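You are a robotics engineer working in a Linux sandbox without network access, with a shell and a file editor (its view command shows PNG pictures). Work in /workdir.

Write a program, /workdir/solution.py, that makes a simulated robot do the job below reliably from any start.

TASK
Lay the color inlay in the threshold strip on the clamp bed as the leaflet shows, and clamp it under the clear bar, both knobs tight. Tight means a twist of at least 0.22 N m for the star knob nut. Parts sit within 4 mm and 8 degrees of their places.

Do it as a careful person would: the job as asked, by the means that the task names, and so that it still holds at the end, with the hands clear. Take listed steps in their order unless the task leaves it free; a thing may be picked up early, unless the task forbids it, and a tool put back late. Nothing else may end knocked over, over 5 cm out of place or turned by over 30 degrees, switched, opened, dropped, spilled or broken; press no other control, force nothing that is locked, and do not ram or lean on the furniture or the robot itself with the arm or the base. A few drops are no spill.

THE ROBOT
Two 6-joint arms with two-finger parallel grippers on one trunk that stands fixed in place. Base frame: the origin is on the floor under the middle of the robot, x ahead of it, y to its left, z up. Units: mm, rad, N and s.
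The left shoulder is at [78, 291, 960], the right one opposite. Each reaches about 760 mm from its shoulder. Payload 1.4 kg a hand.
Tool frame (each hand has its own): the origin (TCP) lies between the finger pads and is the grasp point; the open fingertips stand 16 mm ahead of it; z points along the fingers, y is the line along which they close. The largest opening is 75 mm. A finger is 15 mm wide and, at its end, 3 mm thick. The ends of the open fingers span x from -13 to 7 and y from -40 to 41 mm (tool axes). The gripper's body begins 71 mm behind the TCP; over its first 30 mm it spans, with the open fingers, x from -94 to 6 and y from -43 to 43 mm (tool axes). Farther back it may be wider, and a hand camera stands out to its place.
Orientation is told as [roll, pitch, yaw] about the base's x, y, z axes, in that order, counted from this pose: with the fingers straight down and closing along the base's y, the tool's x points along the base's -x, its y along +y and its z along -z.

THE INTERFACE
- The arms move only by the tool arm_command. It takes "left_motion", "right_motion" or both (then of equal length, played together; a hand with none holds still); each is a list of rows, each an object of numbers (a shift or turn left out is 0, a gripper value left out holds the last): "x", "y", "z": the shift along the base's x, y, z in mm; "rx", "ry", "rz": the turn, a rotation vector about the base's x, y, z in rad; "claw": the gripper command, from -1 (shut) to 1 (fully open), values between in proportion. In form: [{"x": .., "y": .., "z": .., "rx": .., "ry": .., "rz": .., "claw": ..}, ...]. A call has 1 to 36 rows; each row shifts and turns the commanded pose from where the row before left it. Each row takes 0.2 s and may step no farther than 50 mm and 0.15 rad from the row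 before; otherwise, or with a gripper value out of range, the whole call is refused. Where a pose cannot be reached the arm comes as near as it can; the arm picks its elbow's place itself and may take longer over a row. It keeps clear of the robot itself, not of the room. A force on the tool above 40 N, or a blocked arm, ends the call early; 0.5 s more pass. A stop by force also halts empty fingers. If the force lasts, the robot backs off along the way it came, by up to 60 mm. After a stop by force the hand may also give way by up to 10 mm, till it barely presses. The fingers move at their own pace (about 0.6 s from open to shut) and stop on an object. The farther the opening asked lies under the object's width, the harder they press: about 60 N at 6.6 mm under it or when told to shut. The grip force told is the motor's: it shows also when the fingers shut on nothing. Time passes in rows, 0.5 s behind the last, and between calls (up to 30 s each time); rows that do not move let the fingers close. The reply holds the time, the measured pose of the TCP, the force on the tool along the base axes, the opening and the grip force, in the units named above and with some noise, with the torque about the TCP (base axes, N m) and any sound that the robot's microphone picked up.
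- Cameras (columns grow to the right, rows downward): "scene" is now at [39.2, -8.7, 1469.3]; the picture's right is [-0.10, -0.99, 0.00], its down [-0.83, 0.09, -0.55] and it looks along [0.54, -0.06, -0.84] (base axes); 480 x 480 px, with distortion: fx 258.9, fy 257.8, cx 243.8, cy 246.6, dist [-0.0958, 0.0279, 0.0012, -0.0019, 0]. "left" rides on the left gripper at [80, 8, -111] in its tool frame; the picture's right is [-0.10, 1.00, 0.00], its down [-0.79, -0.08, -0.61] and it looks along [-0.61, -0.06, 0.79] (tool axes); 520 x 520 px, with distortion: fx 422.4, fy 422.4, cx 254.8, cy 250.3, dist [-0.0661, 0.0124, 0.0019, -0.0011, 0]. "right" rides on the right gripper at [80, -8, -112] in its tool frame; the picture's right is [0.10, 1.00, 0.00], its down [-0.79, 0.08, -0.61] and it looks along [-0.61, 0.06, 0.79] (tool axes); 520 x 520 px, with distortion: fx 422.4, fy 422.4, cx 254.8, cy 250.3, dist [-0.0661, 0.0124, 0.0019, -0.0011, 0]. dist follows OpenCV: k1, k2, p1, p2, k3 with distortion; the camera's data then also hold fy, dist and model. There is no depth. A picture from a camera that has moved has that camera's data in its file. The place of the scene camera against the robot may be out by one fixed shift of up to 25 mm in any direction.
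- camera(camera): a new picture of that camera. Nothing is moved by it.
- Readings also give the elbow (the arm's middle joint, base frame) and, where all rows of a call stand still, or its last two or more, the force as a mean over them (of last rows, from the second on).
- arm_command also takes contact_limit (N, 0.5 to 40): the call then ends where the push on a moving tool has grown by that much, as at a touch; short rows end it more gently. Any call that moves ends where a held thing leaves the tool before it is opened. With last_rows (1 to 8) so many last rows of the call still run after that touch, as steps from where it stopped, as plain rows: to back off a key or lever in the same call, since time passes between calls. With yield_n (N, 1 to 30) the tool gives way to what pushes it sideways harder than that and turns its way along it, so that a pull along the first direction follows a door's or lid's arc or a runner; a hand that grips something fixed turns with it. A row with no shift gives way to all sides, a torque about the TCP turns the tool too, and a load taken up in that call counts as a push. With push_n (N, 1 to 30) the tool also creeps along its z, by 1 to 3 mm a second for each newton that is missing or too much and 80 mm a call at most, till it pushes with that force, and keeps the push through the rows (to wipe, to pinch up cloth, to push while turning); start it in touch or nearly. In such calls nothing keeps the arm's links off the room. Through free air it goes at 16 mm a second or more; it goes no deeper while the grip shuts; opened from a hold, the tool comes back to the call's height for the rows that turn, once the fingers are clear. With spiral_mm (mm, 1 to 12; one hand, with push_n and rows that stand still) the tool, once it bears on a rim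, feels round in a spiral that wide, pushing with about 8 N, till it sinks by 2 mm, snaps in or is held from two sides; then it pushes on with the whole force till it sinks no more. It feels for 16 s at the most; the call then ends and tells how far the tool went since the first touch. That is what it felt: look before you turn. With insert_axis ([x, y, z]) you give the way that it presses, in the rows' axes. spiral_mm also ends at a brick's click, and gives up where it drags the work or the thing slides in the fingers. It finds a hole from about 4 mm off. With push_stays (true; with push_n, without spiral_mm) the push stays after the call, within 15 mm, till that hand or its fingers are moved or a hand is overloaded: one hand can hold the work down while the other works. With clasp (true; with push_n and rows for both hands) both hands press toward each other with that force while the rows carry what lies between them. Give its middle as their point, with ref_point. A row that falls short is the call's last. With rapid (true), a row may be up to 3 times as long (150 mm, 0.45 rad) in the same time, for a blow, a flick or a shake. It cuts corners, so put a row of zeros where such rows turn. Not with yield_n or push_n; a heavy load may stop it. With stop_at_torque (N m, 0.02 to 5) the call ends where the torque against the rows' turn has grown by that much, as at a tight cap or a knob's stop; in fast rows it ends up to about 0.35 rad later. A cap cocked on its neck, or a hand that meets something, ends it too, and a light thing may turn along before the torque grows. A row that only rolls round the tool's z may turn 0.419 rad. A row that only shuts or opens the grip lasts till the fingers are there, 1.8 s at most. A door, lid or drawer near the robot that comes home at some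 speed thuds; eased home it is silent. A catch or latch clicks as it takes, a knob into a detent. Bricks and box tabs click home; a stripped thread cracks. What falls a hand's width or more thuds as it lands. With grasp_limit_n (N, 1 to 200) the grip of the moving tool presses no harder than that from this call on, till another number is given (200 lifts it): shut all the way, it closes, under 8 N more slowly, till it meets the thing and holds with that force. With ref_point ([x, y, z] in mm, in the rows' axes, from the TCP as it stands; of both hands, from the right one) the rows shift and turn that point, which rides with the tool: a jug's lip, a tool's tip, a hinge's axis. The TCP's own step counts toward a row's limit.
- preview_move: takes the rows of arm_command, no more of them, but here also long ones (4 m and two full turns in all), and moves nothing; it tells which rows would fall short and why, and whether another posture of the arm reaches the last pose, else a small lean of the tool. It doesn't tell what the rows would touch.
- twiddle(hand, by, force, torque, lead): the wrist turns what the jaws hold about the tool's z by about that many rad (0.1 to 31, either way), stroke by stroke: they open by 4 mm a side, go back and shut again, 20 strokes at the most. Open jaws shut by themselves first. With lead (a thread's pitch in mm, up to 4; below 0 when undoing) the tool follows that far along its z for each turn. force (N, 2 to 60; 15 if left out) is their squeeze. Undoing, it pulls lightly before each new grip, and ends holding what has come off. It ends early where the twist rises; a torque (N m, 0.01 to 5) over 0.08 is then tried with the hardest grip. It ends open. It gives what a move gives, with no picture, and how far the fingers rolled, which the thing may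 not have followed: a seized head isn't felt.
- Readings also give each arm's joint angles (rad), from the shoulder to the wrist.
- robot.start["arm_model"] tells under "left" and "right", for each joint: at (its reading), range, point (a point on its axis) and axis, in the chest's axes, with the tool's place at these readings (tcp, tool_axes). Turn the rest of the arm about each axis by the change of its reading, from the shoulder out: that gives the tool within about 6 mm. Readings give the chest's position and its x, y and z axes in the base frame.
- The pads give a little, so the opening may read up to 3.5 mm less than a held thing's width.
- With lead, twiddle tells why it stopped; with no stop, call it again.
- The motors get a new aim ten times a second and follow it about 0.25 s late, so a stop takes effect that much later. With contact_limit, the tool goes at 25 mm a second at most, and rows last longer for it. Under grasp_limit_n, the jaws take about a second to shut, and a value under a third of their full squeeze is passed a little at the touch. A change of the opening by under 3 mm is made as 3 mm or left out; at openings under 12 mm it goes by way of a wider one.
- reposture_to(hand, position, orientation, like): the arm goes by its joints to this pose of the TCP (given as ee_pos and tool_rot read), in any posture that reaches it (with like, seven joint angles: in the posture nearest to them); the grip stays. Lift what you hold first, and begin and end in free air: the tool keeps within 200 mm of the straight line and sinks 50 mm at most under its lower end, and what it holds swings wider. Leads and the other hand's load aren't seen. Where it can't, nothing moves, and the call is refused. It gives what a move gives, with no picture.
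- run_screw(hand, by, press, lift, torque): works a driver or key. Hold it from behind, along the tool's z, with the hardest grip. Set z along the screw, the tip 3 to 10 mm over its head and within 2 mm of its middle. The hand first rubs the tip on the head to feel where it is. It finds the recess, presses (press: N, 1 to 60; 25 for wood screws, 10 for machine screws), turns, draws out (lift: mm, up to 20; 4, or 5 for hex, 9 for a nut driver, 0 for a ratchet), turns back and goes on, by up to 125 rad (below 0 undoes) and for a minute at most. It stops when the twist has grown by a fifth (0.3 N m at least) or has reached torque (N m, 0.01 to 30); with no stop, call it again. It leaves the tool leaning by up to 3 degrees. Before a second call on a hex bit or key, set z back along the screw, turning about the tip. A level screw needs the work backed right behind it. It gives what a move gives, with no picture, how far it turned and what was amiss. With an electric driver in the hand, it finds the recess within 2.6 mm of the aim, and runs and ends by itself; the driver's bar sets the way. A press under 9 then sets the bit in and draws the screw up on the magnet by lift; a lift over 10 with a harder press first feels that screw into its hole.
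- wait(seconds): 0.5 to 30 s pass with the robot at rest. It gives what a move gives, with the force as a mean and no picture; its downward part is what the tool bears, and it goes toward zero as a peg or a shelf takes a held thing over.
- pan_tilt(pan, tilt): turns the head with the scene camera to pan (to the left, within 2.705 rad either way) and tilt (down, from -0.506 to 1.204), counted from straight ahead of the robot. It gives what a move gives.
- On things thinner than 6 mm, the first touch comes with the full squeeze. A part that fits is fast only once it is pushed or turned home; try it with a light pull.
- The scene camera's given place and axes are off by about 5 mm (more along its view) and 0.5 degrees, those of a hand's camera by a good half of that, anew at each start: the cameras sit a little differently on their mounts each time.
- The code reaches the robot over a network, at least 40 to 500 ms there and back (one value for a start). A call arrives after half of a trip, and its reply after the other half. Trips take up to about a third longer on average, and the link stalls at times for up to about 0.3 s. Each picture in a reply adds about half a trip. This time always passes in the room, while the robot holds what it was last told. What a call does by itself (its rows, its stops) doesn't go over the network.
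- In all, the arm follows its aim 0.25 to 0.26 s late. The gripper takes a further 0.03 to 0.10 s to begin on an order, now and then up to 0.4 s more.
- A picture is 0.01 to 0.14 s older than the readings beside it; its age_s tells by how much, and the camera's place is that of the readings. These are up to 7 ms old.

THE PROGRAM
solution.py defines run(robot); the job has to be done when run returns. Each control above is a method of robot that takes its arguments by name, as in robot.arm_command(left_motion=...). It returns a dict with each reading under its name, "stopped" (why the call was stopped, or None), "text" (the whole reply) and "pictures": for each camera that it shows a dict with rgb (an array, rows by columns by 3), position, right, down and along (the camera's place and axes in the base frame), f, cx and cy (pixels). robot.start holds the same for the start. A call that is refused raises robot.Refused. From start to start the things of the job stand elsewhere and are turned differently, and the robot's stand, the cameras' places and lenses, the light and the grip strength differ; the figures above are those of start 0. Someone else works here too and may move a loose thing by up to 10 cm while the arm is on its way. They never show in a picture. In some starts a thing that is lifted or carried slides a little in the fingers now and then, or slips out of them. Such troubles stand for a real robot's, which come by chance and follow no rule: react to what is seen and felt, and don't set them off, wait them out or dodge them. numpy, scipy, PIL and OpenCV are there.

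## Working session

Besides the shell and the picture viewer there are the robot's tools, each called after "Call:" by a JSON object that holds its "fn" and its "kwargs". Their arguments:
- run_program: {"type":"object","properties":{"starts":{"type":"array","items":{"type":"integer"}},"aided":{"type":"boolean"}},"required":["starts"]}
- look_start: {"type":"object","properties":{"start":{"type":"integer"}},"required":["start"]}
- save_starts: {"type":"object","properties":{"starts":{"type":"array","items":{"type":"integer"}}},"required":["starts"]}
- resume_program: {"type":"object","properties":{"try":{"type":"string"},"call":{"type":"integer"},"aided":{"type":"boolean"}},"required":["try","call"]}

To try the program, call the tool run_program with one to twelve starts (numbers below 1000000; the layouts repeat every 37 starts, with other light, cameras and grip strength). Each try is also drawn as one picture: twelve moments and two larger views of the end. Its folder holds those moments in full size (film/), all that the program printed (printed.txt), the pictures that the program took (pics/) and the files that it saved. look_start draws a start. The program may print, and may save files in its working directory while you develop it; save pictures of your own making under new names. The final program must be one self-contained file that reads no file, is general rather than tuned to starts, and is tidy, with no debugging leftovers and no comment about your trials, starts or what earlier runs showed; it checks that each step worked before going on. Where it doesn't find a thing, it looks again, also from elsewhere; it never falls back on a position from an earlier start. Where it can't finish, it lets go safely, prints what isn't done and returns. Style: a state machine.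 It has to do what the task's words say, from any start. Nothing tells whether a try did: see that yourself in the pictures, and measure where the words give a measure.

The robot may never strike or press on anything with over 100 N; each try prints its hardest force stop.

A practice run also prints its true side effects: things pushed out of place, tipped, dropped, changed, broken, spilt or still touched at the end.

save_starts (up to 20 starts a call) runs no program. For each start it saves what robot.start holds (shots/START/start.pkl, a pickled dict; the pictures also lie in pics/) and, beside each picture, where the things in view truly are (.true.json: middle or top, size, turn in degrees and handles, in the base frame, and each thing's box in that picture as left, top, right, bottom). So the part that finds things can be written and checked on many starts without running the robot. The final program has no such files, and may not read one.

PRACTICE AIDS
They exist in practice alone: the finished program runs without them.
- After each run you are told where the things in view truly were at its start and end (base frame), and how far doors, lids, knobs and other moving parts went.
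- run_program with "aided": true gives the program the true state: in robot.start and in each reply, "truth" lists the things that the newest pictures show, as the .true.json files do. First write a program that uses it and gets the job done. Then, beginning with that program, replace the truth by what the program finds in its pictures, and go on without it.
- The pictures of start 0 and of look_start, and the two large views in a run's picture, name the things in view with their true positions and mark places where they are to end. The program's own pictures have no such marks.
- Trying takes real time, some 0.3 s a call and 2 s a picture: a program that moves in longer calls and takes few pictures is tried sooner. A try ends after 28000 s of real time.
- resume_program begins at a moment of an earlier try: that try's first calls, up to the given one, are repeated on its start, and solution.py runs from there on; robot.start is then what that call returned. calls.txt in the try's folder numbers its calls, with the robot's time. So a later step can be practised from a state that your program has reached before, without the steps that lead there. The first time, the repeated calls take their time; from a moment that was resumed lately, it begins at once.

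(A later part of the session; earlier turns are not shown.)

```bash
cd /workdir && sed -n 985,1056p runs/052_start36/dbg.txt | cut -c1-180; sed -n 590,682p runs/052_start36/dbg.txt | cut -c1-180
```

```text
  held 0.84 21 moved [ 0.2 -0.  -0.4 -0.   0.6  0.2] opening 29.2
     move [ 0.8  1.  -0.3  0.1 -0.1  0.1] sag [ -1.4  15.  -31.4  16.8  -8.8   3.3] [ 0.9 10.   1.2  1.6  3.5  2.9]
     move [0.2 1.  1.5 0.2 0.4 0. ] sag [ -0.7  13.4 -25.1   8.2  -8.4   3.5] [1.1 9.9 2.4 1.8 3.5 2.9]
     move [ 0.8  0.9  2.8 -0.1  0.2  0.3] sag [  0.3  15.1 -23.3   5.7  -8.2   0.8] [1.2 9.4 2.6 1.9 3.5 2.6]
     move [1.3 0.7 2.  0.1 0.  0.3] sag [  0.5  15.3 -20.5   3.2 -10.   -0.8] [1.2 9.4 2.9 2.  3.1 3. ]
     move [ 0.1  0.7  2.2 -0.  -0.   0. ] sag [  0.8  17.1 -20.6   1.5  -9.7  -0.3] [1.2 9.4 2.9 2.1 3.  2.9]
     press [ 0.8  1.6  6.2  0.4 -0.3  0.2]
     move [-0.   0.1 -1.3 -0.2 -0.1 -0.2] sag [  1.2  16.7 -23.    4.9  -8.    1.5] [1.2 9.5 3.5 3.  2.8 3.2]
look 133 left (0.99, 236) at [-0.  15.3 67.7] moved [-0.6  0.3 -1.3  0.1  0.1  0. ]
  inlay 0.97 198 [-0.4  0.9  0.5 -0.   0.   0.2]
  held 0.96 24 moved [ 0.2 -0.  -0.3 -0.   0.3  0.8] opening 29.2
     move [-1.1 -0.1 -0.8 -0.  -0.1 -0.6] sag [  1.5  15.7 -22.4   2.   -6.1   7.1] [1.1 9.3 3.4 2.5 2.6 4. ]
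     move [-0.6 -0.3  2.2 -0.1 -0.1 -0.2] sag [  1.8  17.6 -22.8  -0.   -4.6   8.4] [1.1 9.5 3.3 3.  3.2 4.1]
     move [ 1.7 -0.9  2.1 -0.   0.   0.5] sag [  1.3  17.2 -19.1  -0.   -6.1   3.7] [1.1 9.5 2.6 3.  2.7 3.7]
     move [ 1.  -0.7  2.3 -0.1 -0.1  0.2] sag [  1.1  18.8 -18.3   0.7  -6.8   1.7] [1.1 9.1 2.8 3.1 3.  4.4]
     move [ 0.1  0.4  1.2  0.  -0.2 -0.1] sag [  1.8  20.1 -19.3   0.9  -6.9   2.8] [1.1 9.4 2.7 3.1 3.  4.2]
     press [ 2.5  0.5  5.7  0.5 -0.7  0.7]
     move [-1.2  0.4 -4.6  0.3  0.4 -0.2] sag [  0.9  15.6 -17.1  -2.   -7.2   4.9] [ 0.9 10.3  2.2  2.7  3.   4.1]
look 134 left (0.99, 237) at [-1.6 14.2 66.3] moved [-0.6 -0.2 -0.4  0.   0.1 -0. ]
  inlay 0.95 192 [-0.3  1.1  0.4 -0.   0.   0.2]
  held 0.92 23 moved [ 0.1 -0.  -0.1  0.1  0.3  0.2] opening 29.2
     move [-1.2 -0.7 -2.4 -0.1 -0.  -0.2] sag [  0.7  15.6 -21.5   2.2  -6.1   5.2] [ 1.  10.3  1.4  1.7  2.9  4.2]
     move [-0.3 -0.9  0.7 -0.2 -0.1 -0.1] sag [  0.5  16.3 -22.1   3.5  -5.2   5. ] [ 1.  10.3  1.5  2.   3.2  4.2]
     move [-1.  -0.1  2.5  0.2  0.3 -0. ] sag [  0.3  16.7 -18.5  -3.7  -5.5   5.1] [ 1.  10.4  2.2  3.5  3.2  4.2]
     move [-1.3 -0.8  2.2  0.2  0.4 -0. ] sag [ -0.7  16.7 -14.9  -9.7  -5.9   4.2] [ 1.1 10.4  2.7  4.4  3.2  4.2]
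     move [0.3 0.1 2.3 0.  0.1 0.3] sag [ -0.   18.  -14.3 -11.   -6.5   2.2] [ 1.1 10.4  2.8  4.6  3.3  4.7]
     move [ 0.5 -0.1  2.3  0.   0.1  0.4] sag [  0.1  19.4 -14.2 -11.2  -7.7  -0.9] [ 1.1 10.6  2.8  4.6  3.6  5.3]
     press [ 0.5  0.2  7.   0.2 -0.2  0.6]
     move [-0.2 -1.5 -2.2 -0.2 -0.4 -0.5] sag [  0.4  24.7 -16.3  -6.1  -5.8   2.9] [1.1 9.4 3.3 5.8 3.4 4.9]
look 135 left (0.98, 234) at [ 1.2 14.3 68. ] moved [-0.7 -0.1 -0.3  0.   0.1  0. ]
  inlay 0.94 192 [-0.4  1.3  0.5 -0.   0.   0.1]
  held 0.96 24 moved [ 0.3 -0.  -0.2  0.1  0.5  0.1] opening 29.2
     move [-0.  -1.4 -3.7  0.  -0.4 -0.2] sag [ -0.9  23.2 -19.7   0.1  -6.9   3.8] [1.1 9.6 2.7 4.7 3.5 5.2]
     move [ 0.1  0.   0.1 -0.1  0.1 -0.1] sag [ -0.6  22.7 -18.5  -0.4  -5.8   4.1] [1.1 9.7 2.4 4.5 3.4 5.2]
     move [ 2.   0.2  3.7  0.2 -0.   0.7] sag [ -1.3  24.  -14.7  -2.9 -10.4  -1.5] [ 0.9 10.   3.1  5.   2.1  5. ]
     move [ 1.8  0.2  3.4  0.2 -0.   0.6] sag [ -1.6  25.4 -11.9  -4.5 -13.7  -5.7] [ 0.9 10.3  3.4  5.2  2.8  6.2]
     move [ 1.9  0.4  3.3  0.2 -0.   0.6] sag [ -1.5  26.5  -9.1  -6.2 -16.7  -9.2] [ 0.9 10.4  3.7  5.3  3.3  6.9]
     move [ 1.8  0.3  3.3  0.1 -0.2  0.6] sag [ -1.6  28.5  -8.4  -5.8 -19.4 -12.4] [ 0.9 10.6  3.8  5.3  3.6  7.4]
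     press [ 1.4  0.5  8.   0.2 -0.4  0.6]
     move [-1.4  1.8 -6.1  0.  -0.3 -0.6] sag [ -1.3  27.6 -18.    1.7 -17.3  -5.7] [ 1.  10.8  5.9  7.   3.5  7.6]
look 136 left (0.98, 234) at [-1.3 16.2 64.5] moved [0.2 0.4 0.1 0.  0.  0. ]
  inlay 0.95 180 [-0.4  0.8  0.5 -0.  -0.   0.2]
  held 0.89 16 moved [ 0.1 -0.  -0.   0.1  0.3 -0.1] opening 29.2
     move [ 1.4  0.7 -2.  -0.1 -0.3 -0.3] sag [ -0.5  24.1 -16.    0.9 -15.5  -1.9] [ 1.1 11.3  6.3  7.2  4.   8.5]
     move [ 0.8  0.3 -2.4 -0.1 -0.2 -0.1] sag [ -0.1  22.2 -16.1   3.3 -14.9  -0.3] [ 1.1 11.6  6.2  7.1  4.1  8.8]
     move [ 2.2 -0.1  4.9 -0.2 -0.1  0.6] sag [  0.3  24.9 -14.2   3.9 -16.3  -6. ] [ 1.2 12.2  6.4  7.   3.9  8.2]
     move [ 0.5 -0.4  3.7  0.1 -0.3  0.1] sag [ -0.4  27.4 -13.    1.4 -18.3  -5.5] [ 1.1 12.7  6.5  6.3  4.5  8.1]
     move [ 0.7  0.2  3.5  0.1 -0.3  0.1] sag [ -0.1  30.1 -12.6  -0.3 -20.1  -5.3] [ 1.  13.   6.5  6.7  4.8  8.1]
     move [ 1.   0.   3.7  0.1 -0.2  0.2] sag [ -0.   31.9 -11.   -2.2 -21.6  -6.3] [ 1.  13.1  6.4  7.   5.   8.1]
     press [ 1.   0.4  8.6  0.2 -0.4  0.2]
     move [-3.2 -2.8 -3.6 -0.5  0.2 -0.9] sag [ -0.6  29.4 -14.5   1.5 -14.6  -2.1] [ 1.  13.7  7.2  7.7  4.6  7.5]
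look 137 left (1.0, 231) at [-3.4 13.2 66.5] moved [-0.5 -0.  -0.   0.   0.1  0. ]
  inlay 0.97 188 [-0.3  1.1  0.5 -0.  -0.   0.2]
  held 1.0 25 moved [-0.  -0.   0.   0.   0.   0.3] opening 29.2
     move [-3.6 -1.9 -3.7 -0.   0.6 -0.5] sag [ -2.1  25.1 -14.5  -0.8 -12.   -1.3] [ 1.2 13.4  7.2  7.4  5.3  7.7]
     move [-0.  -0.2 -1.  -0.3  0.   0.1] sag [ -1.8  25.4 -17.3   3.1 -10.6  -2.8] [ 1.2 13.3  6.9  6.4  5.5  7.5]
     move [ 0.5 -0.3  4.7 -0.1  0.1  0.1] sag [ -2.1  27.  -13.3  -2.3 -10.   -3.6] [ 1.1 13.7  7.9  7.1  5.6  7.7]
     move [ 0.7 -0.3  4.4 -0.1 -0.1  0.2] sag [ -2.5  29.9 -12.8  -3.1 -10.7  -5.7] [ 1.  14.2  8.   7.2  5.6  8. ]
     move [ 0.7 -0.3  4.4 -0.1 -0.2  0.2] sag [ -2.7  32.9 -13.1  -3.5 -11.2  -7.5] [ 1.  14.5  8.   7.3  5.7  8.3]
     move [ 0.7 -0.1  4.3 -0.1 -0.1  0.2] sag [ -2.5  35.3 -12.2  -4.8 -11.3  -9.3] [ 1.  14.7  7.8  7.2  5.7  8.4]
     press [ 1.1  0.5  8.3  0.3 -0.4  0.4]
     move [-1.3  1.1 -4.3  0.   0.  -0.2] sag [ -2.4  34.8 -18.8   0.7 -10.5  -7.1] [ 1.  14.8  9.1  8.4  5.6  8.7]
look 138 left (0.96, 229) at [-0.9 16.3 66.2] moved [-0.4 -0.   0.2  0.   0.  -0. ]
  inlay 0.95 185 [-0.4  1.1  0.5 -0.   0.   0.1]
  held 0.8 20 moved [ 0.1 -0.   0.   0.1  0.2 -0.2] opening 29.2
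     move [ 0.9 -0.1 -1.6 -0.4 -0.5 -0.1] sag [ -1.7  34.8 -26.1   8.2  -7.9  -6.4] [ 1.  14.9  7.6  6.9  5.4  8.9]
     move [ 1.5 -0.8  5.4  0.1 -0.2  0. ] sag [ -3.   35.3 -19.8   0.6  -9.6  -6.8] [ 0.9 15.   8.6  7.8  5.   8.8]
     move [ 2.8 -0.1  5.1  0.1 -0.3  0.3] sag [ -2.6  36.2 -13.9  -3.7 -11.9  -8.6] [ 0.9 15.1  9.2  8.1  5.5  9.1]
     move [ 2.2  0.   4.4  0.1 -0.6  0.2] sag [ -2.9  38.6 -11.8  -5.  -14.4  -7.9] [ 1.  15.4  9.4  8.2  5.8  8.9]
     move [ 2.8  0.1  4.9  0.1 -0.5  0.4] sag [ -2.5  40.7  -9.   -5.9 -16.9  -9.9] [ 0.9 15.5  9.5  8.3  6.1  8.6]
     press [ 2.6  0.3  9.3  0.1 -0.9  0.4]
SETBACK the blue piece does not go into the groove
     move [ 0.   0.3 -2.9  0.5  0.2  0.1] sag [  0.3   6.1 -22.4  10.   -3.7   0.8] [1.  9.1 3.9 5.1 4.  3.4]
     move [ 0.2 -0.2  1.5  0.1  0.1  0.1] sag [  0.2   6.  -19.1   6.4  -4.6  -0.7] [1.  9.1 4.1 5.4 4.  3.2]
     press [ 0.9 -0.2  6.9  0.1 -0.2  0.1]
     move [-0.8 -0.   0.3 -0.3  0.  -0.1] sag [  0.9   8.5 -24.3  10.8  -1.8  -1. ] [1.  8.7 5.2 6.3 3.9 3.2]
look 98 left (0.95, 228) at [-0.5 15.4 67.8] moved [-0.1  0.6 -0.7  0.1  0.1  0.1]
  inlay 0.95 193 [-0.1  1.2  0.4 -0.1  0.   0.2]
  held 1.0 24 moved [ 0.1 -0.1  0.   0.2  0.4  0.2] opening 29.2
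     move [ 0.2 -0.1 -1.1  0.1 -0.3 -0. ] sag [  0.4   9.6 -26.5  13.   -3.   -0.3] [1.  8.7 4.8 5.9 3.6 3.4]
     move [ 0.8 -0.5  2.4  0.1 -0.3 -0.1] sag [ -0.    9.5 -22.5   9.3  -4.    1.4] [1.  8.7 5.3 6.3 3.8 3.6]
     move [ 1.  -0.4  2.6 -0.1 -0.2 -0.1] sag [  0.4   9.8 -19.5   6.9  -3.6   1.8] [0.9 8.7 5.6 6.5 3.8 3.6]
     move [ 1.2 -0.5  2.7 -0.2 -0.4 -0. ] sag [  0.7  11.2 -19.6   8.3  -3.2   1.7] [1.  8.8 5.5 6.4 3.9 3.6]
     move [ 0.3 -0.2  1.7 -0.  -0.  -0.1] sag [  0.6  11.1 -16.7   6.1  -3.    1.9] [1.  8.8 5.  5.7 3.9 3.6]
     press [ 2.4  0.2  6.6  0.2 -0.5  0.5]
     move [-0.5  0.6 -1.8  0.   0.3 -0. ] sag [  0.9   9.1 -15.4   4.7  -1.9   1.9] [1.1 9.2 4.7 5.5 3.7 3.6]
look 99 left (0.98, 235) at [-0.2 16.3 66.8] moved [ 0.3  0.7 -0.3  0.1  0.1  0.1]
  inlay 0.97 195 [-0.1  1.1  0.4 -0.   0.   0.1]
  held 0.96 23 moved [ 0.2 -0.  -0.1  0.1  0.4  0. ] opening 29.2
     move [-0.7  0.5 -1.4  0.   0.  -0.2] sag [  1.2   8.9 -17.2   4.4  -1.1   3.7] [1.1 9.2 4.4 5.6 3.6 3.9]
     move [-0.7  1.   1.7  0.1  0.2  0.5] sag [  0.8  12.8 -21.2   5.3  -3.4  -0.4] [ 1.  10.1  3.9  5.5  3.   3.5]
     move [-1.1  1.1  1.5  0.3  0.5  0.4] sag [  0.5  14.7 -21.5   2.2  -5.1  -3.1] [ 1.  10.4  3.9  4.7  3.4  4.4]
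     move [-0.9  1.2  1.3  0.3  0.8  0.4] sag [  0.9  14.5 -17.2  -5.2  -6.1  -5.6] [ 1.  10.4  3.5  6.2  3.6  4.9]
     move [-0.3  0.6  2.2  0.1  0.2  0.3] sag [  0.7  17.  -17.5  -7.5  -7.2  -7.4] [ 1.  10.   3.4  6.5  3.7  5.2]
     press [0.5 1.  6.6 0.2 0.1 0.5]
     move [ 1.8 -1.   2.  -0.4 -0.8 -0.4] sag [  1.4  18.2 -17.9  -2.7  -5.3  -2.6] [0.9 9.8 3.4 7.3 3.6 4.9]
look 100 left (0.97, 229) at [ 3.7 15.6 70.5] moved [ 0.3  0.7 -0.   0.1  0.   0.1]
  inlay 0.95 193 [-0.2  1.4  0.5 -0.   0.   0.1]
  held 1.0 24 moved [ 0.1 -0.  -0.1  0.   0.2  0.3] opening 29.2
     move [ 0.4 -0.5 -4.6 -0.1 -0.4 -0.3] sag [  1.3  15.2 -20.9   4.4  -3.9  -0.5] [1.  9.1 2.8 6.  3.5 5.5]
     move [ 0.2 -0.2 -1.4 -0.   0.2  0.2] sag [  1.5  13.6 -20.1   6.   -3.3  -2.7] [0.9 9.5 2.7 6.4 3.6 5.1]
     move [ 0.8 -0.   4.   0.  -0.2 -0.1] sag [  1.7  15.3 -16.7   0.9  -3.4  -0.6] [1.  9.8 3.3 7.2 3.6 4.6]
     move [ 1.3 -0.4  3.9 -0.1 -0.3  0.1] sag [  1.7  16.7 -14.1  -1.1  -3.6  -1.2] [ 1.  10.   3.6  7.5  3.6  4.5]
     move [ 1.7 -0.5  3.7 -0.1 -0.4  0.1] sag [  1.6  18.  -11.8  -1.8  -4.1  -2.2] [ 0.9 10.1  3.9  7.6  3.7  4.6]
     move [ 2.2 -0.6  3.6 -0.1 -0.5  0.3] sag [  1.3  20.  -11.6   0.3  -5.5  -4.3] [ 0.9 10.3  3.9  7.4  4.   5.1]
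     press [ 2.4  0.3  7.7  0.3 -0.7  0.3]
     move [-2.6  2.9 -8.2  0.4  1.  -0. ] sag [  2.   15.  -10.9  -1.2  -5.1  -2.5] [ 1.1 11.4  3.8  7.   4.   5.4]
look 101 left (0.98, 231) at [-3.5 18.  59.8] moved [ 0.   0.7 -0.5  0.1  0.1  0.1]
  inlay 0.92 165 [0.  1.  0.5 0.  0.  0.1]
  held 0.92 11 moved [ 0.  -0.   0.1  0.1  0.1 -0.1] opening 29.2
     move [ 3.   0.7 -1.1 -0.3 -0.9  0.1] sag [  2.8  14.9 -14.5   7.2  -5.5  -1.1] [ 1.2 11.4  4.3  5.5  3.8  5.6]
     move [-2.1  2.  -2.3  0.2  0.7 -0. ] sag [  3.6  14.4 -15.9   4.3  -3.9  -0.2] [ 1.3 11.4  4.4  4.9  3.6  5.7]
     move [ 2.6 -1.3  1.8 -0.2 -0.6 -0.1] sag [  3.2  13.2 -11.7   4.5  -4.1   0.3] [ 1.2 11.5  4.1  4.8  3.6  5.7]
     move [-3.4  1.2 -4.5  0.1  0.8  0. ] sag [  3.9  13.3 -18.2   6.3  -2.5  -1.3] [ 1.1 11.5  2.1  5.3  3.4  5.7]
     move [0.1 0.9 1.9 0.3 0.  0.2] sag [  3.7  15.  -19.    3.   -4.8  -1.2] [ 1.1 11.9  2.   5.8  3.   5.7]
     move [ 0.5  0.7  2.2  0.2 -0.2  0.3] sag [  3.6  17.4 -20.2   3.1  -6.8  -2.4] [ 1.1 12.4  1.8  5.8  3.7  5.7]
     move [ 0.1  1.   2.   0.2 -0.2  0.2] sag [  3.9  20.2 -22.6   3.4  -8.4  -2.7] [ 1.1 12.8  2.5  5.9  4.   5.8]
     move [ 0.2  0.9  2.   0.2 -0.2  0.2] sag [  3.9  22.7 -24.6   3.6  -9.9  -3. ] [ 1.1 13.   2.9  5.9  4.3  5.8]
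     press [ 1.4  0.9  6.7  0.3 -0.2  0.6]
     move [-2.  -3.2 -1.4 -0.4  0.1 -0.8] sag [  3.2  19.8 -22.6   3.5  -4.7   0.9] [ 1.3 13.7  2.8  5.9  3.9  5.5]
look 102 left (1.0, 234) at [-1.2 13.9 67.1] moved [-0.3  0.1 -0.3  0.1  0.1  0. ]
  inlay 0.98 197 [-0.   1.5  0.4 -0.1  0.   0.2]
  held 1.0 24 moved [-0.  -0.   0.   0.1  0.1  0.2] opening 29.2
     move [ 1.3 -2.7  0.6 -0.3 -0.5 -0.5] sag [  2.7  17.  -17.1   2.7  -3.1   3.2] [ 1.4 14.1  4.   6.1  4.4  6.2]
     move [-0.9 -0.9 -1.7 -0.   0.2 -0.1] sag [  2.2  15.6 -16.9   2.6  -2.2   2.9] [ 1.5 14.2  4.1  6.1  4.5  6.1]
     move [ 0.   0.1 -1.9  0.1 -0.2  0.1] sag [  2.1  15.9 -20.4   6.9  -3.5   2.2] [ 1.5 14.2  4.1  6.4  4.4  6.2]
     move [-0.7  0.7  1.6  0.2  0.  -0. ] sag [  2.2  18.  -21.2   4.1  -4.5   3.7] [ 1.5 14.8  4.   6.9  4.6  5.9]
     move [-0.   0.6  1.8  0.1  0.2  0.3] sag [  2.5  19.2 -20.    1.6  -5.5   1.7] [ 1.5 15.   3.7  7.2  4.8  5.4]
     move [-0.5  0.6 -4.9 -0.3  0.2 -0.1] sag [  3.4  16.8 -23.3   6.8  -2.8   2.5] [ 1.8 14.7  3.   6.7  4.5  5.3]
     move [-0.4  0.4 -0.6 -0.2  0.2 -0.1] sag [  3.8  16.2 -23.2   6.8  -0.8   3.2] [ 1.9 14.9  3.   6.7  5.   5.4]
     press [ 0.5 -0.   0.1 -0.2  0.1  0.2]
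     press [-0.6  0.2 -0.   0.2 -0.2 -0.3]
     press [-2.5 -1.5 -2.   0.2 -0.1 -0.3]
     press [-0.8  0.6 -2.3 -0.1  0.3 -0.2]
look 103 left (0.96, 80) at [ 0.2 21.3 49.5] moved [ 0.6  0.2  0.6 -0.1 -0.1  0. ]
  inlay 1.0 68 [ 0.4  0.3 -0.1 -0.1  0.   0.1]
  set 0.65 [ 0.6 -0.5 -0.3]
     move [-0.1 -0.2  0.8 -0.1 -0.4 -0.2] sag [  4.5  22.6 -34.2  15.    2.3   7.1] [ 1.8 14.6  3.3  7.1  4.8  5.2]
STATE CHECK ('blue piece', 0) call 538 t=1254 cpu=76 rss=234
look 104 left (0.99, 270) at [ 1.  22.4 89.7] moved [ 0.8  0.8 -0.2  0.1  0.1  0.1]
  inlay 0.9 244 [-0.2  1.1  0.3 -0.1  0.   0.1]
  lies 1.0 24 ratio 0.36 slide 2.73
STATE CHOOSE ('blue piece', 0) call 539 t=1254 cpu=77 rss=234
STATE ADJUST ('blue piece', 0) call 539 t=1254 cpu=77 rss=234
plan blue piece left 6.76 y-90 l-48 r0 [-0.3 23.3 51. ] 41.6
look 105 left (0.99, 266) at [  1.   26.8 100.3] moved [ 1.1  1.2  0.2 -0.   0.1  0.2]
plan blue piece left 6.77 y-90 l-48 r0 [-0.3 23.3 51. ] 41.6
     move [ 1.7  0.7 -2.7 -0.1  0.1  0.4] sag [  3.5  13.6 -34.2  17.8   0.4   4.5] [ 1.6 13.6  3.8  6.6  4.6  4.4]
     move [ 1.7 -0.2  4.6 -0.2 -0.7 -0. ] sag [  3.8  18.9 -36.7  20.5  -0.1   6.2] [ 1.6 12.6  3.5  6.2  4.6  4.1]
     move [-2.7  0.9 -4.3  0.3  1.  -0. ] sag [  3.7  13.7 -32.2  13.9   1.1   5.8] [ 1.6 11.7  2.6  4.7  4.5  4. ]
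     move [ 1.2 -1.5  2.7 -0.2 -0.5 -0. ] sag [  2.8  15.6 -32.   15.5   0.5   5.1] [ 1.7 11.3  2.6  4.4  4.4  4.1]
     move [-2.1  1.2 -3.7  0.2  0.7  0.1] sag [  4.1  14.  -34.1  14.7   0.9   4.3] [ 1.3 11.   2.6  4.3  4.3  4.2]
     press [ 0.7 -0.6 -0.6 -0.1 -0.1  0. ]
  at grip [ 2.2 -2.2  1.9 -0.3 -0.5 -0.1]
  closed 29.2 [ 1.7 -1.4  1.9 -0.1 -0.3  0.1]
     press [ 0.2 -2.   1.3 -0.2 -0.3 -0.3]
     press [-0.9 -0.3 -0.7  0.1  0.2  0.1]
     move [ 1.  -0.8  5.1 -0.2 -0.6 -0.2] sag [  4.4  17.3 -29.1  11.7   2.1   7.9] [ 1.3 10.8  2.1  4.1  4.2  4. ]
look 106 left (1.0, 266) at [ 2.1 22.7 99.6] moved [ 0.7  1.3 -0.2  0.1  0.2  0.2]
  inlay 0.87 267 [-0.3  0.7  0.4 -0.1  0.   0.1]
  lies 0.38 13 ratio 1.47 slide 0.38
look 107 right (0.78, 53) at [-29.2  15.6 100.6] moved [-1.5  0.6 -0.3 -0.   0.   0.1]
  inlay 0.73 430 [-0.   2.1 -0.4 -0.  -0.   0.1]
  lies 0.41 22 ratio 3.91 slide 0.72
SETBACK the blue piece has left its seat
```

```bash
cd /workdir && cat src/20_arm.py
```

```text
# ----------------------------------------------------------------- the arms

UPPER_ARM, FOREARM, FOREARM_BEND = 264.0, math.hypot(245, 60), math.atan2(60, 245)
SHOULDER_LINK, WRIST_LINK = 20.0, 74.0
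TCP_FROM_WRIST = np.array([43.8, 0.0, 166.3])
JOINT_LOW = np.array([-2.583, -1.536, 0.035, -1.536, 0.035, -2.059])
JOINT_HIGH = np.array([3.019, 2.059, 2.7, 1.536, 3.107, 2.059])
FRICTION = np.array([2.8, 7.0, 3.5, 4.5, 4.5, 4.0]) / 1000
MOST_SAG = np.array([20.0, 50.0, 50.0, 80.0, 80.0, 80.0]) / 1000
STIFFNESS = np.array([80.0, 80.0, 80.0, 10.0, 10.0, 10.0]) * 1000
FULL_OPENING = 75.0
STAND_FRONT_TOP = np.array([170.0, 852.0])
HAND_BALLS = np.array([(80, 0, -111, 15), (-44, 0, -166, 26), (-44, 0, -71, 62), (0, 0, 0, 20)], float)
UNMODELLED = np.diag(np.array([0.4, 0.4, 0.4, 0.001, 0.001, 0.001]) ** 2)


class Setback(Exception):
    """A step did not work out; the state machine decides how to go on."""


def shoulder(side):
    return np.array([60.0, -300.0 * side, 960.0])


def forward(side, q):
    """Tool poses in the base frame for joint angles q (the six that move)."""
    swing, lift, elbow, wrist, sideways, roll = np.moveaxis(q, -1, 0)
    tip, fore = lift + elbow + wrist - math.pi, lift + elbow - FOREARM_BEND
    out = SHOULDER_LINK + UPPER_ARM * np.sin(lift) + FOREARM * np.sin(fore) - WRIST_LINK * np.sin(tip)
    up = UPPER_ARM * np.cos(lift) + FOREARM * np.cos(fore) - WRIST_LINK * np.cos(tip)
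    R = rot_z(side * swing) @ rot_y(tip) @ rot_x(side * (math.pi / 2 - sideways)) @ rot_z(-side * roll)
    R = R @ FINGERS_DOWN
    p = np.stack([out * np.cos(swing), side * out * np.sin(swing), up], axis=-1)
    return pose(p + shoulder(side) + R @ TCP_FROM_WRIST, R)


def backward(side, T):
    """Joint angles for tool poses, and how far the elbow is from stretched out, in mm."""
    w = T[..., :3, 3] - T[..., :3, :3] @ TCP_FROM_WRIST - shoulder(side)
    swing = np.arctan2(w[..., 1], w[..., 0])
    R = rot_z(-swing) @ T[..., :3, :3]
    tip, sideways = np.arctan2(-R[..., 0, 2], -R[..., 2, 2]), np.arcsin(np.clip(R[..., 1, 2], -1, 1))
    R = rot_x(-sideways) @ rot_y(-tip) @ R @ FINGERS_DOWN
    out = np.hypot(w[..., 0], w[..., 1]) - SHOULDER_LINK + WRIST_LINK * np.sin(tip)
    up = w[..., 2] + WRIST_LINK * np.cos(tip)
    span = np.hypot(out, up)
    bend = np.arccos(np.clip((span ** 2 - UPPER_ARM ** 2 - FOREARM ** 2) / (2 * UPPER_ARM * FOREARM), -1, 1))
    lift = np.arctan2(out, up) - np.arctan2(FOREARM * np.sin(bend), UPPER_ARM + FOREARM * np.cos(bend))
    elbow = bend + FOREARM_BEND
    roll = -side * np.arctan2(R[..., 1, 0], R[..., 0, 0])
    q = [side * swing, lift, elbow, tip + math.pi - lift - elbow, math.pi / 2 - side * sideways, roll]
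    return np.stack(q, axis=-1), UPPER_ARM + FOREARM - span


def gravity_torques(side, q):
    """Rough torques of the arm's own weight on its joints, in N m."""
    swing, lift, elbow, wrist, sideways, roll = np.moveaxis(q, -1, 0)
    tip = lift + elbow + wrist - math.pi
    upper, fore = UPPER_ARM * np.sin(lift), FOREARM * np.sin(lift + elbow - FOREARM_BEND)
    bent = rot_y(tip) @ rot_x(side * (math.pi / 2 - sideways))
    R = bent @ rot_z(-side * roll) @ FINGERS_DOWN
    hand = R @ np.array([20.0, 0.0, 60.0])
    moment = np.cross(hand, -0.9 * UP)
    at_wrist = 0.9 * hand[..., 0] - 1.15 * WRIST_LINK * np.sin(tip)
    at_elbow = at_wrist + 2.0 * fore
    torques = [0 * swing, at_elbow + 3.3 * upper, at_elbow, at_wrist,
               -side * (moment * bent[..., 0]).sum(-1), side * (moment * R[..., 2]).sum(-1)]
    return np.stack(torques, axis=-1) / 102


class Calibration:
    """Where a hand truly is on the bench, given its joint readings; learnt from pictures.

    The unknowns are the joints' zero errors, their sag under load and their play, small
    displacements of the arm's foot and of the hand on the wrist, and a smooth drift of the hand's
    place with the posture, which is largest where the elbow is nearly straight.
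    """

    ZERO, SAG, PLAY, FOOT, FLANGE, DRIFT = (slice(6 * k, 6 * k + 6 if k < 5 else None) for k in range(6))
    SPREAD = np.r_[[0.03] * 6, 1e-6, 0.003, 0.003, 0.015, 0.02, 0.02, 0.002, [0.0007] * 5,
                   [18.0] * 3, [0.012] * 3, [1.0] * 3, [0.004] * 3,
                   np.outer([1.5] * 6 + [0], [1, 1, 1]).ravel() + np.r_[[0] * 18, 6, 1, 2]]

    def __init__(self, side, base):
        self.side, self.base = side, base
        self.x = np.zeros(len(self.SPREAD))
        self.covariance = np.diag(self.SPREAD ** 2)
        self.sightings = []
        self.slack = np.zeros(6)
        self.last_miss = np.eye(4)

    def moved(self, change):
        """Follows each joint through its play, from -1 to 1."""
        self.slack = np.clip(self.slack + change / 0.004, -1, 1)

    def modelled(self, q, slack, x):
        straight = np.logaddexp(0, (0.98 - q[..., 2:3]) / 0.04) * 0.1
        shapes = np.concatenate([q - (0.2, 0.8, 1.0, 1.1, 1.57, 0.0), straight], axis=-1) * (1, 1, 1, 1, 1, 0.3, 1)
        drift = (shapes[..., None] * x[..., self.DRIFT].reshape(*x.shape[:-1], 7, 3)).sum(axis=-2)
        true = q + x[..., self.ZERO] + x[..., self.SAG] * gravity_torques(self.side, q) + x[..., self.PLAY] * slack
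        T = shifted(forward(self.side, true), (rot_z(self.side * q[..., 0]) @ drift[..., None])[..., 0])
        foot = pose(shoulder(self.side))
        return self.base @ nudged(foot, x[..., self.FOOT]) @ inverse(foot) @ T @ nudged(np.eye(4), x[..., self.FLANGE])

    def slopes(self, q, slack):
        steps = self.SPREAD * 1e-3
        T = self.modelled(q[:, None], slack[:, None], self.x + np.diag(steps))
        return np.swapaxes(offset(T, self.modelled(q, slack, self.x)[:, None]), 1, 2) / steps

    def tool(self, q):
        return self.modelled(q, self.slack, self.x) @ self.last_miss

    def joints(self, T, margin=0.08):
        """The readings at which the tool is truly at T, and whether the arm gets there with a margin to its stops."""
        told = inverse(self.base) @ T
        for _ in range(4):
            q, spare = backward(self.side, told)
            told = forward(self.side, q) @ inverse(self.tool(q)) @ T
        q, spare = backward(self.side, told)
        inside = np.all((q > JOINT_LOW + margin) & (q < JOINT_HIGH - margin), axis=-1)
        return q, inside & (spare > 0.5 + 40 * margin)

    def noise(self, J):
        loose = J[..., self.ZERO] * (0.0015, 0.0005, 0.0005, 0.0015, 0.0012, 0.0012)
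        return loose @ np.swapaxes(loose, -1, -2) + UNMODELLED

    def doubt(self, q):
        J = self.slopes(q[None], self.slack[None])[0]
        return J @ self.covariance @ J.T + self.noise(J)

    def learn(self, q, T, information):
        """Takes in that the tool was seen at T."""
        noise = self.noise(self.slopes(q[None], self.slack[None])[0])
        weight = np.linalg.inv(np.eye(6) + information @ noise) @ information
        self.sightings.append((q, self.slack, T, (weight + weight.T) / 2))
        Q, slack, seen, W = (np.array(column) for column in zip(*self.sightings[-120:]))
        prior = np.diag(self.SPREAD ** -2.0)
        for _ in range(3):
            J, e = self.slopes(Q, slack), offset(self.modelled(Q, slack, self.x), seen)
            trust = 1 / (1 + np.einsum("ni,nij,nj->n", e, W, e) / 40)
            JW = np.swapaxes(J, 1, 2) @ W * trust[:, None, None]
            self.covariance = np.linalg.inv(prior + (JW @ J).sum(axis=0))
            self.x = self.x - self.covariance @ (prior @ self.x + np.einsum("naj,nj->a", JW, e))
        self.last_miss = inverse(self.modelled(q, self.slack, self.x)) @ T


def between(a, b, shares):
    return np.add(a, np.outer(shares, np.subtract(b, a)))


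def eased(count):
    """Shares of a way for count rows, with a gentle start and end."""
    speed = np.minimum(1, np.minimum(np.arange(1, count + 1), np.arange(count, 0, -1)) / 3)
    return np.cumsum(speed) / speed.sum()


class Lag:
    """By how much each joint stays behind its aim, learnt from the moves through free air.

    There is a sag that changes slowly with posture and load, and a drag against the way that the
    joint last went, which grows up to the joint's friction.
    """

    def __init__(self):
        self.sag, self.friction, self.drag = np.zeros(6), FRICTION, np.zeros(6)
        self.covariance = np.array([np.diag([0.003, friction / 2]) ** 2 for friction in FRICTION])

    def follow(self, change):
        self.drag = np.clip(self.drag + change, -self.friction, self.friction)
        self.covariance[:, 0, 0] += 2e-5 * abs(change).max()

    def load_changed(self):
        self.covariance[:, 0, 0] += 0.015 ** 2

    def unload(self):
        self.sag = np.zeros(6)
        self.load_changed()

    def learn(self, lag):
        share = self.drag / self.friction
        slope = np.c_[np.ones(6), share]
        spread = (self.covariance * slope[:, None]).sum(axis=2)
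        gain = spread / ((spread * slope).sum(axis=1, keepdims=True) + 0.002 ** 2)
        self.covariance -= gain[:, :, None] * spread[:, None]
        self.covariance += np.diag([0.0008, 0.0002]) ** 2
        sag, friction = gain.T * (lag - self.sag - self.drag)
        self.sag = np.clip(self.sag + sag, -MOST_SAG, MOST_SAG)
        self.friction = np.clip(self.friction + friction, FRICTION / 3, FRICTION * 3)
        self.drag = share * self.friction


class Stopped(Setback):
    """The robot ended a move early."""


def play(parts, rest=1, opening=None, **options):
    """Sends one arm, or both together, through their aims, which are joint angles."""
    motions = {arm.name + "_motion": arm.rows(aims, rest) for arm, aims in parts.items()}
    for rows in motions.values():
        if opening is not None:
            rows[0]["claw"] = float(np.clip(2 * opening / FULL_OPENING - 1, -1, 1))
    for first in range(0, len(rows), 36):
        some = {name: rows[first:first + 36] for name, rows in motions.items()}
        reply = next(iter(parts)).robot.arm_command(**some, **options)
        for arm in parts:
            arm.read(reply)
        if reply["stopped"] or "hand out of reach" in reply["text"]:
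            for arm in parts:
                arm.aim, arm.lag.drag = arm.q, np.zeros(6)
                arm.lag.load_changed()
                arm.dead_ends += [arm.q] * (f"{arm.name} hand out of reach" in reply["text"])
            raise Stopped(f"a move was {reply['stopped'] or 'cut short'}")


class Arm:
    """Moves one arm through true poses on the bench, making up for the lag of its joints."""

    def __init__(self, robot, name):
        self.robot, self.name = robot, name
        self.side = 1 if name == "right" else -1
        self.model, self.lag = Calibration(self.side, np.eye(4)), Lag()
        self.q = np.delete(robot.start[name + "_joint angles"], 2)
        self.read(robot.start)
        self.aim = self.q
        self.told_mount = inverse(forward(self.side, self.q)) @ View(robot.start["pictures"][name]).told
        self.mount = self.told_mount
        self.held, self.in_hand, self.dead_ends = None, None, []

    def read(self, reply):
        R = Rotation.from_euler("xyz", reply[self.name + "_tool_rot"]).as_matrix()
        q = backward(self.side, pose(reply[self.name + "_ee_pos"], R @ FINGERS_DOWN))[0]
        self.model.moved(q - self.q)
        self.q = q
        self.opening = float(reply[self.name + "_grip_width"])
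        self.moment = np.array(reply[self.name + "_moment"], float)
        trace(self, reply)  #dbg

    @property
    def tool(self):
        return self.model.tool(self.q)

    def crowding(self, q):
        """A cost for postures with the hand near the robot's own stand, or near where the arm has fallen short."""
        beyond = apply(forward(self.side, q), HAND_BALLS[:, :3])[..., ::2] - STAND_FRONT_TOP
        room = np.linalg.norm(np.maximum(beyond, 0), axis=-1) + np.minimum(beyond.max(axis=-1), 0) - HAND_BALLS[:, 3]
        shortfalls = sum(abs(q - end).max(axis=-1) < 0.3 for end in self.dead_ends)
        return 0.4 * np.maximum(16 - room.min(axis=-1), 0) + 4 * shortfalls

    def joints(self, poses):
        """Joint angles for true poses; where the arm falls just short of one, the hand leans out a little."""
        places, q, reached = poses[..., :3, 3], 0.0, np.zeros(poses.shape[:-2], bool)
        axes = unit(np.cross(places - apply(self.model.base, shoulder(self.side)), UP))
        for lean in degrees(0, 6, 0.5):
            leaning, reachable = self.model.joints(pose(places, rot_exp(lean * axes) @ poses[..., :3, :3]), 0.0)
            q, reached = np.where(reached[..., None], q, leaning), reached | reachable
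            if reached.all():
                return q
        raise Setback(f"the {self.name} arm does not reach there")

    def rows(self, aims, rest):
        """The rows of a call that goes through the aims, which are joint angles, and then stands still."""
        aims = np.array([self.aim, *aims, *[aims[-1] if len(aims) else self.aim] * rest])
        for change in np.diff(aims, axis=0):
            self.lag.follow(change)
        self.aim, poses = aims[-1], forward(self.side, aims)
        return [dict(zip(("x", "y", "z", "rx", "ry", "rz"), step)) for step in offset(poses[1:], poses[:-1]).tolist()]

    def play(self, aims, rest=1, opening=None, **options):
        play({self: aims}, rest, opening, **options)

    def sampled(self, way, step):
        """As few points on way(shares), a curve of joint angles, as the step in mm allows."""
        for count in itertools.count(2):
            aims = way(np.r_[0, eased(count)])
            x = offset(forward(self.side, aims[1:]), forward(self.side, aims[:-1]))
            shift, turn = np.linalg.norm(x.reshape(-1, 2, 3), axis=2).max(axis=0)
            if shift < step and turn < min(0.12, step / 80):
                return aims[1:]

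    def sweep(self, way, step=42.0, opening=None):
        self.play(self.sampled(way, step), 2, opening)
        self.lag.learn(self.aim - self.q)

    def slopes(self, q):
        """How the fingertips shift and turn with each joint."""
        tips = forward(self.side, q + 1e-5 * np.eye(7, 6)) @ pose(FINGER_LENGTH * UP)
        return offset(tips[:6], tips[6]) / 1e-5

    def way_to(self, T, step, force=(0, 0, 0)):
        """Aims that take up the joints' friction and then lead to the true pose T, to push there with a force."""
        end = self.joints(T)
        drag = self.lag.friction * np.clip((end - self.q) / 0.002, -1, 1)
        start = self.aim - self.lag.drag + drag
        end = end + self.lag.sag + drag + self.slopes(end)[:, :3] @ force / STIFFNESS
        return [start, *self.sampled(lambda shares: between(start, end, shares), step)]

    def move(self, T, step=6.0, opening=None):
        """A short, fine move through free air."""
        self.play(self.way_to(T, step), 1, opening)
        self.lag.learn(self.aim - self.q)
        log("     move", show(offset(self.tool, T)), "sag", self.lag.sag * 1000, self.lag.friction * 1000)  #dbg

    def settle(self, T, within=0.7, axes=(1, 1, 0.5), tries=4):
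        for _ in range(tries):
            self.move(T)
            error = offset(self.tool, T)
            if np.linalg.norm(error[:3] * axes) < within and np.linalg.norm(error[3:]) < 0.012:
                return
        if np.linalg.norm(error[:3]) > 6:
            self.lag.unload()
            raise Setback(f"something is in the way of the {self.name} hand")

    def press(self, T, force=(0, 0, 0), step=3.0):
        """Heads for T, where the hand is to meet something and push on it; returns how far it ends from T."""
        self.play(self.way_to(T, step, force), 2)
        log("     press", show(offset(self.tool, T)))  #dbg
        return offset(self.tool, T)

    def way_along(self, poses, forces):
        """Aims that lead the tool through true poses, a row for each, pushing with one force or one for each."""
        joints = self.joints(poses)
        drags = self.lag.friction * np.clip(np.gradient(joints, axis=0) / 0.002, -1, 1)
        forces = np.broadcast_to(forces, (len(joints), 3))
        return joints + self.lag.sag + drags + [self.slopes(q)[:, :3] @ f / STIFFNESS for q, f in zip(joints, forces)]

    def follow(self, poses, forces=(0, 0, 0), rest=1, **options):
        self.play(self.way_along(poses, forces), rest, **options)

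    def relax(self, opening=None, down=0.0):
        """Takes all strain but a downward force out of the joints, so that the hand stays put when it then lets go."""
        aim = self.q + self.lag.sag - down * self.slopes(self.q)[:, 2] / STIFFNESS
        self.play(between(self.aim, aim, (0.5, 1)))
        self.lag.drag = np.zeros(6)
        if opening is not None:
            self.play([], opening=opening, grasp_limit_n=200)

    def set_opening(self, opening, force=200):
        self.play([], opening=opening, grasp_limit_n=force)
        self.play([], rest=2)
```

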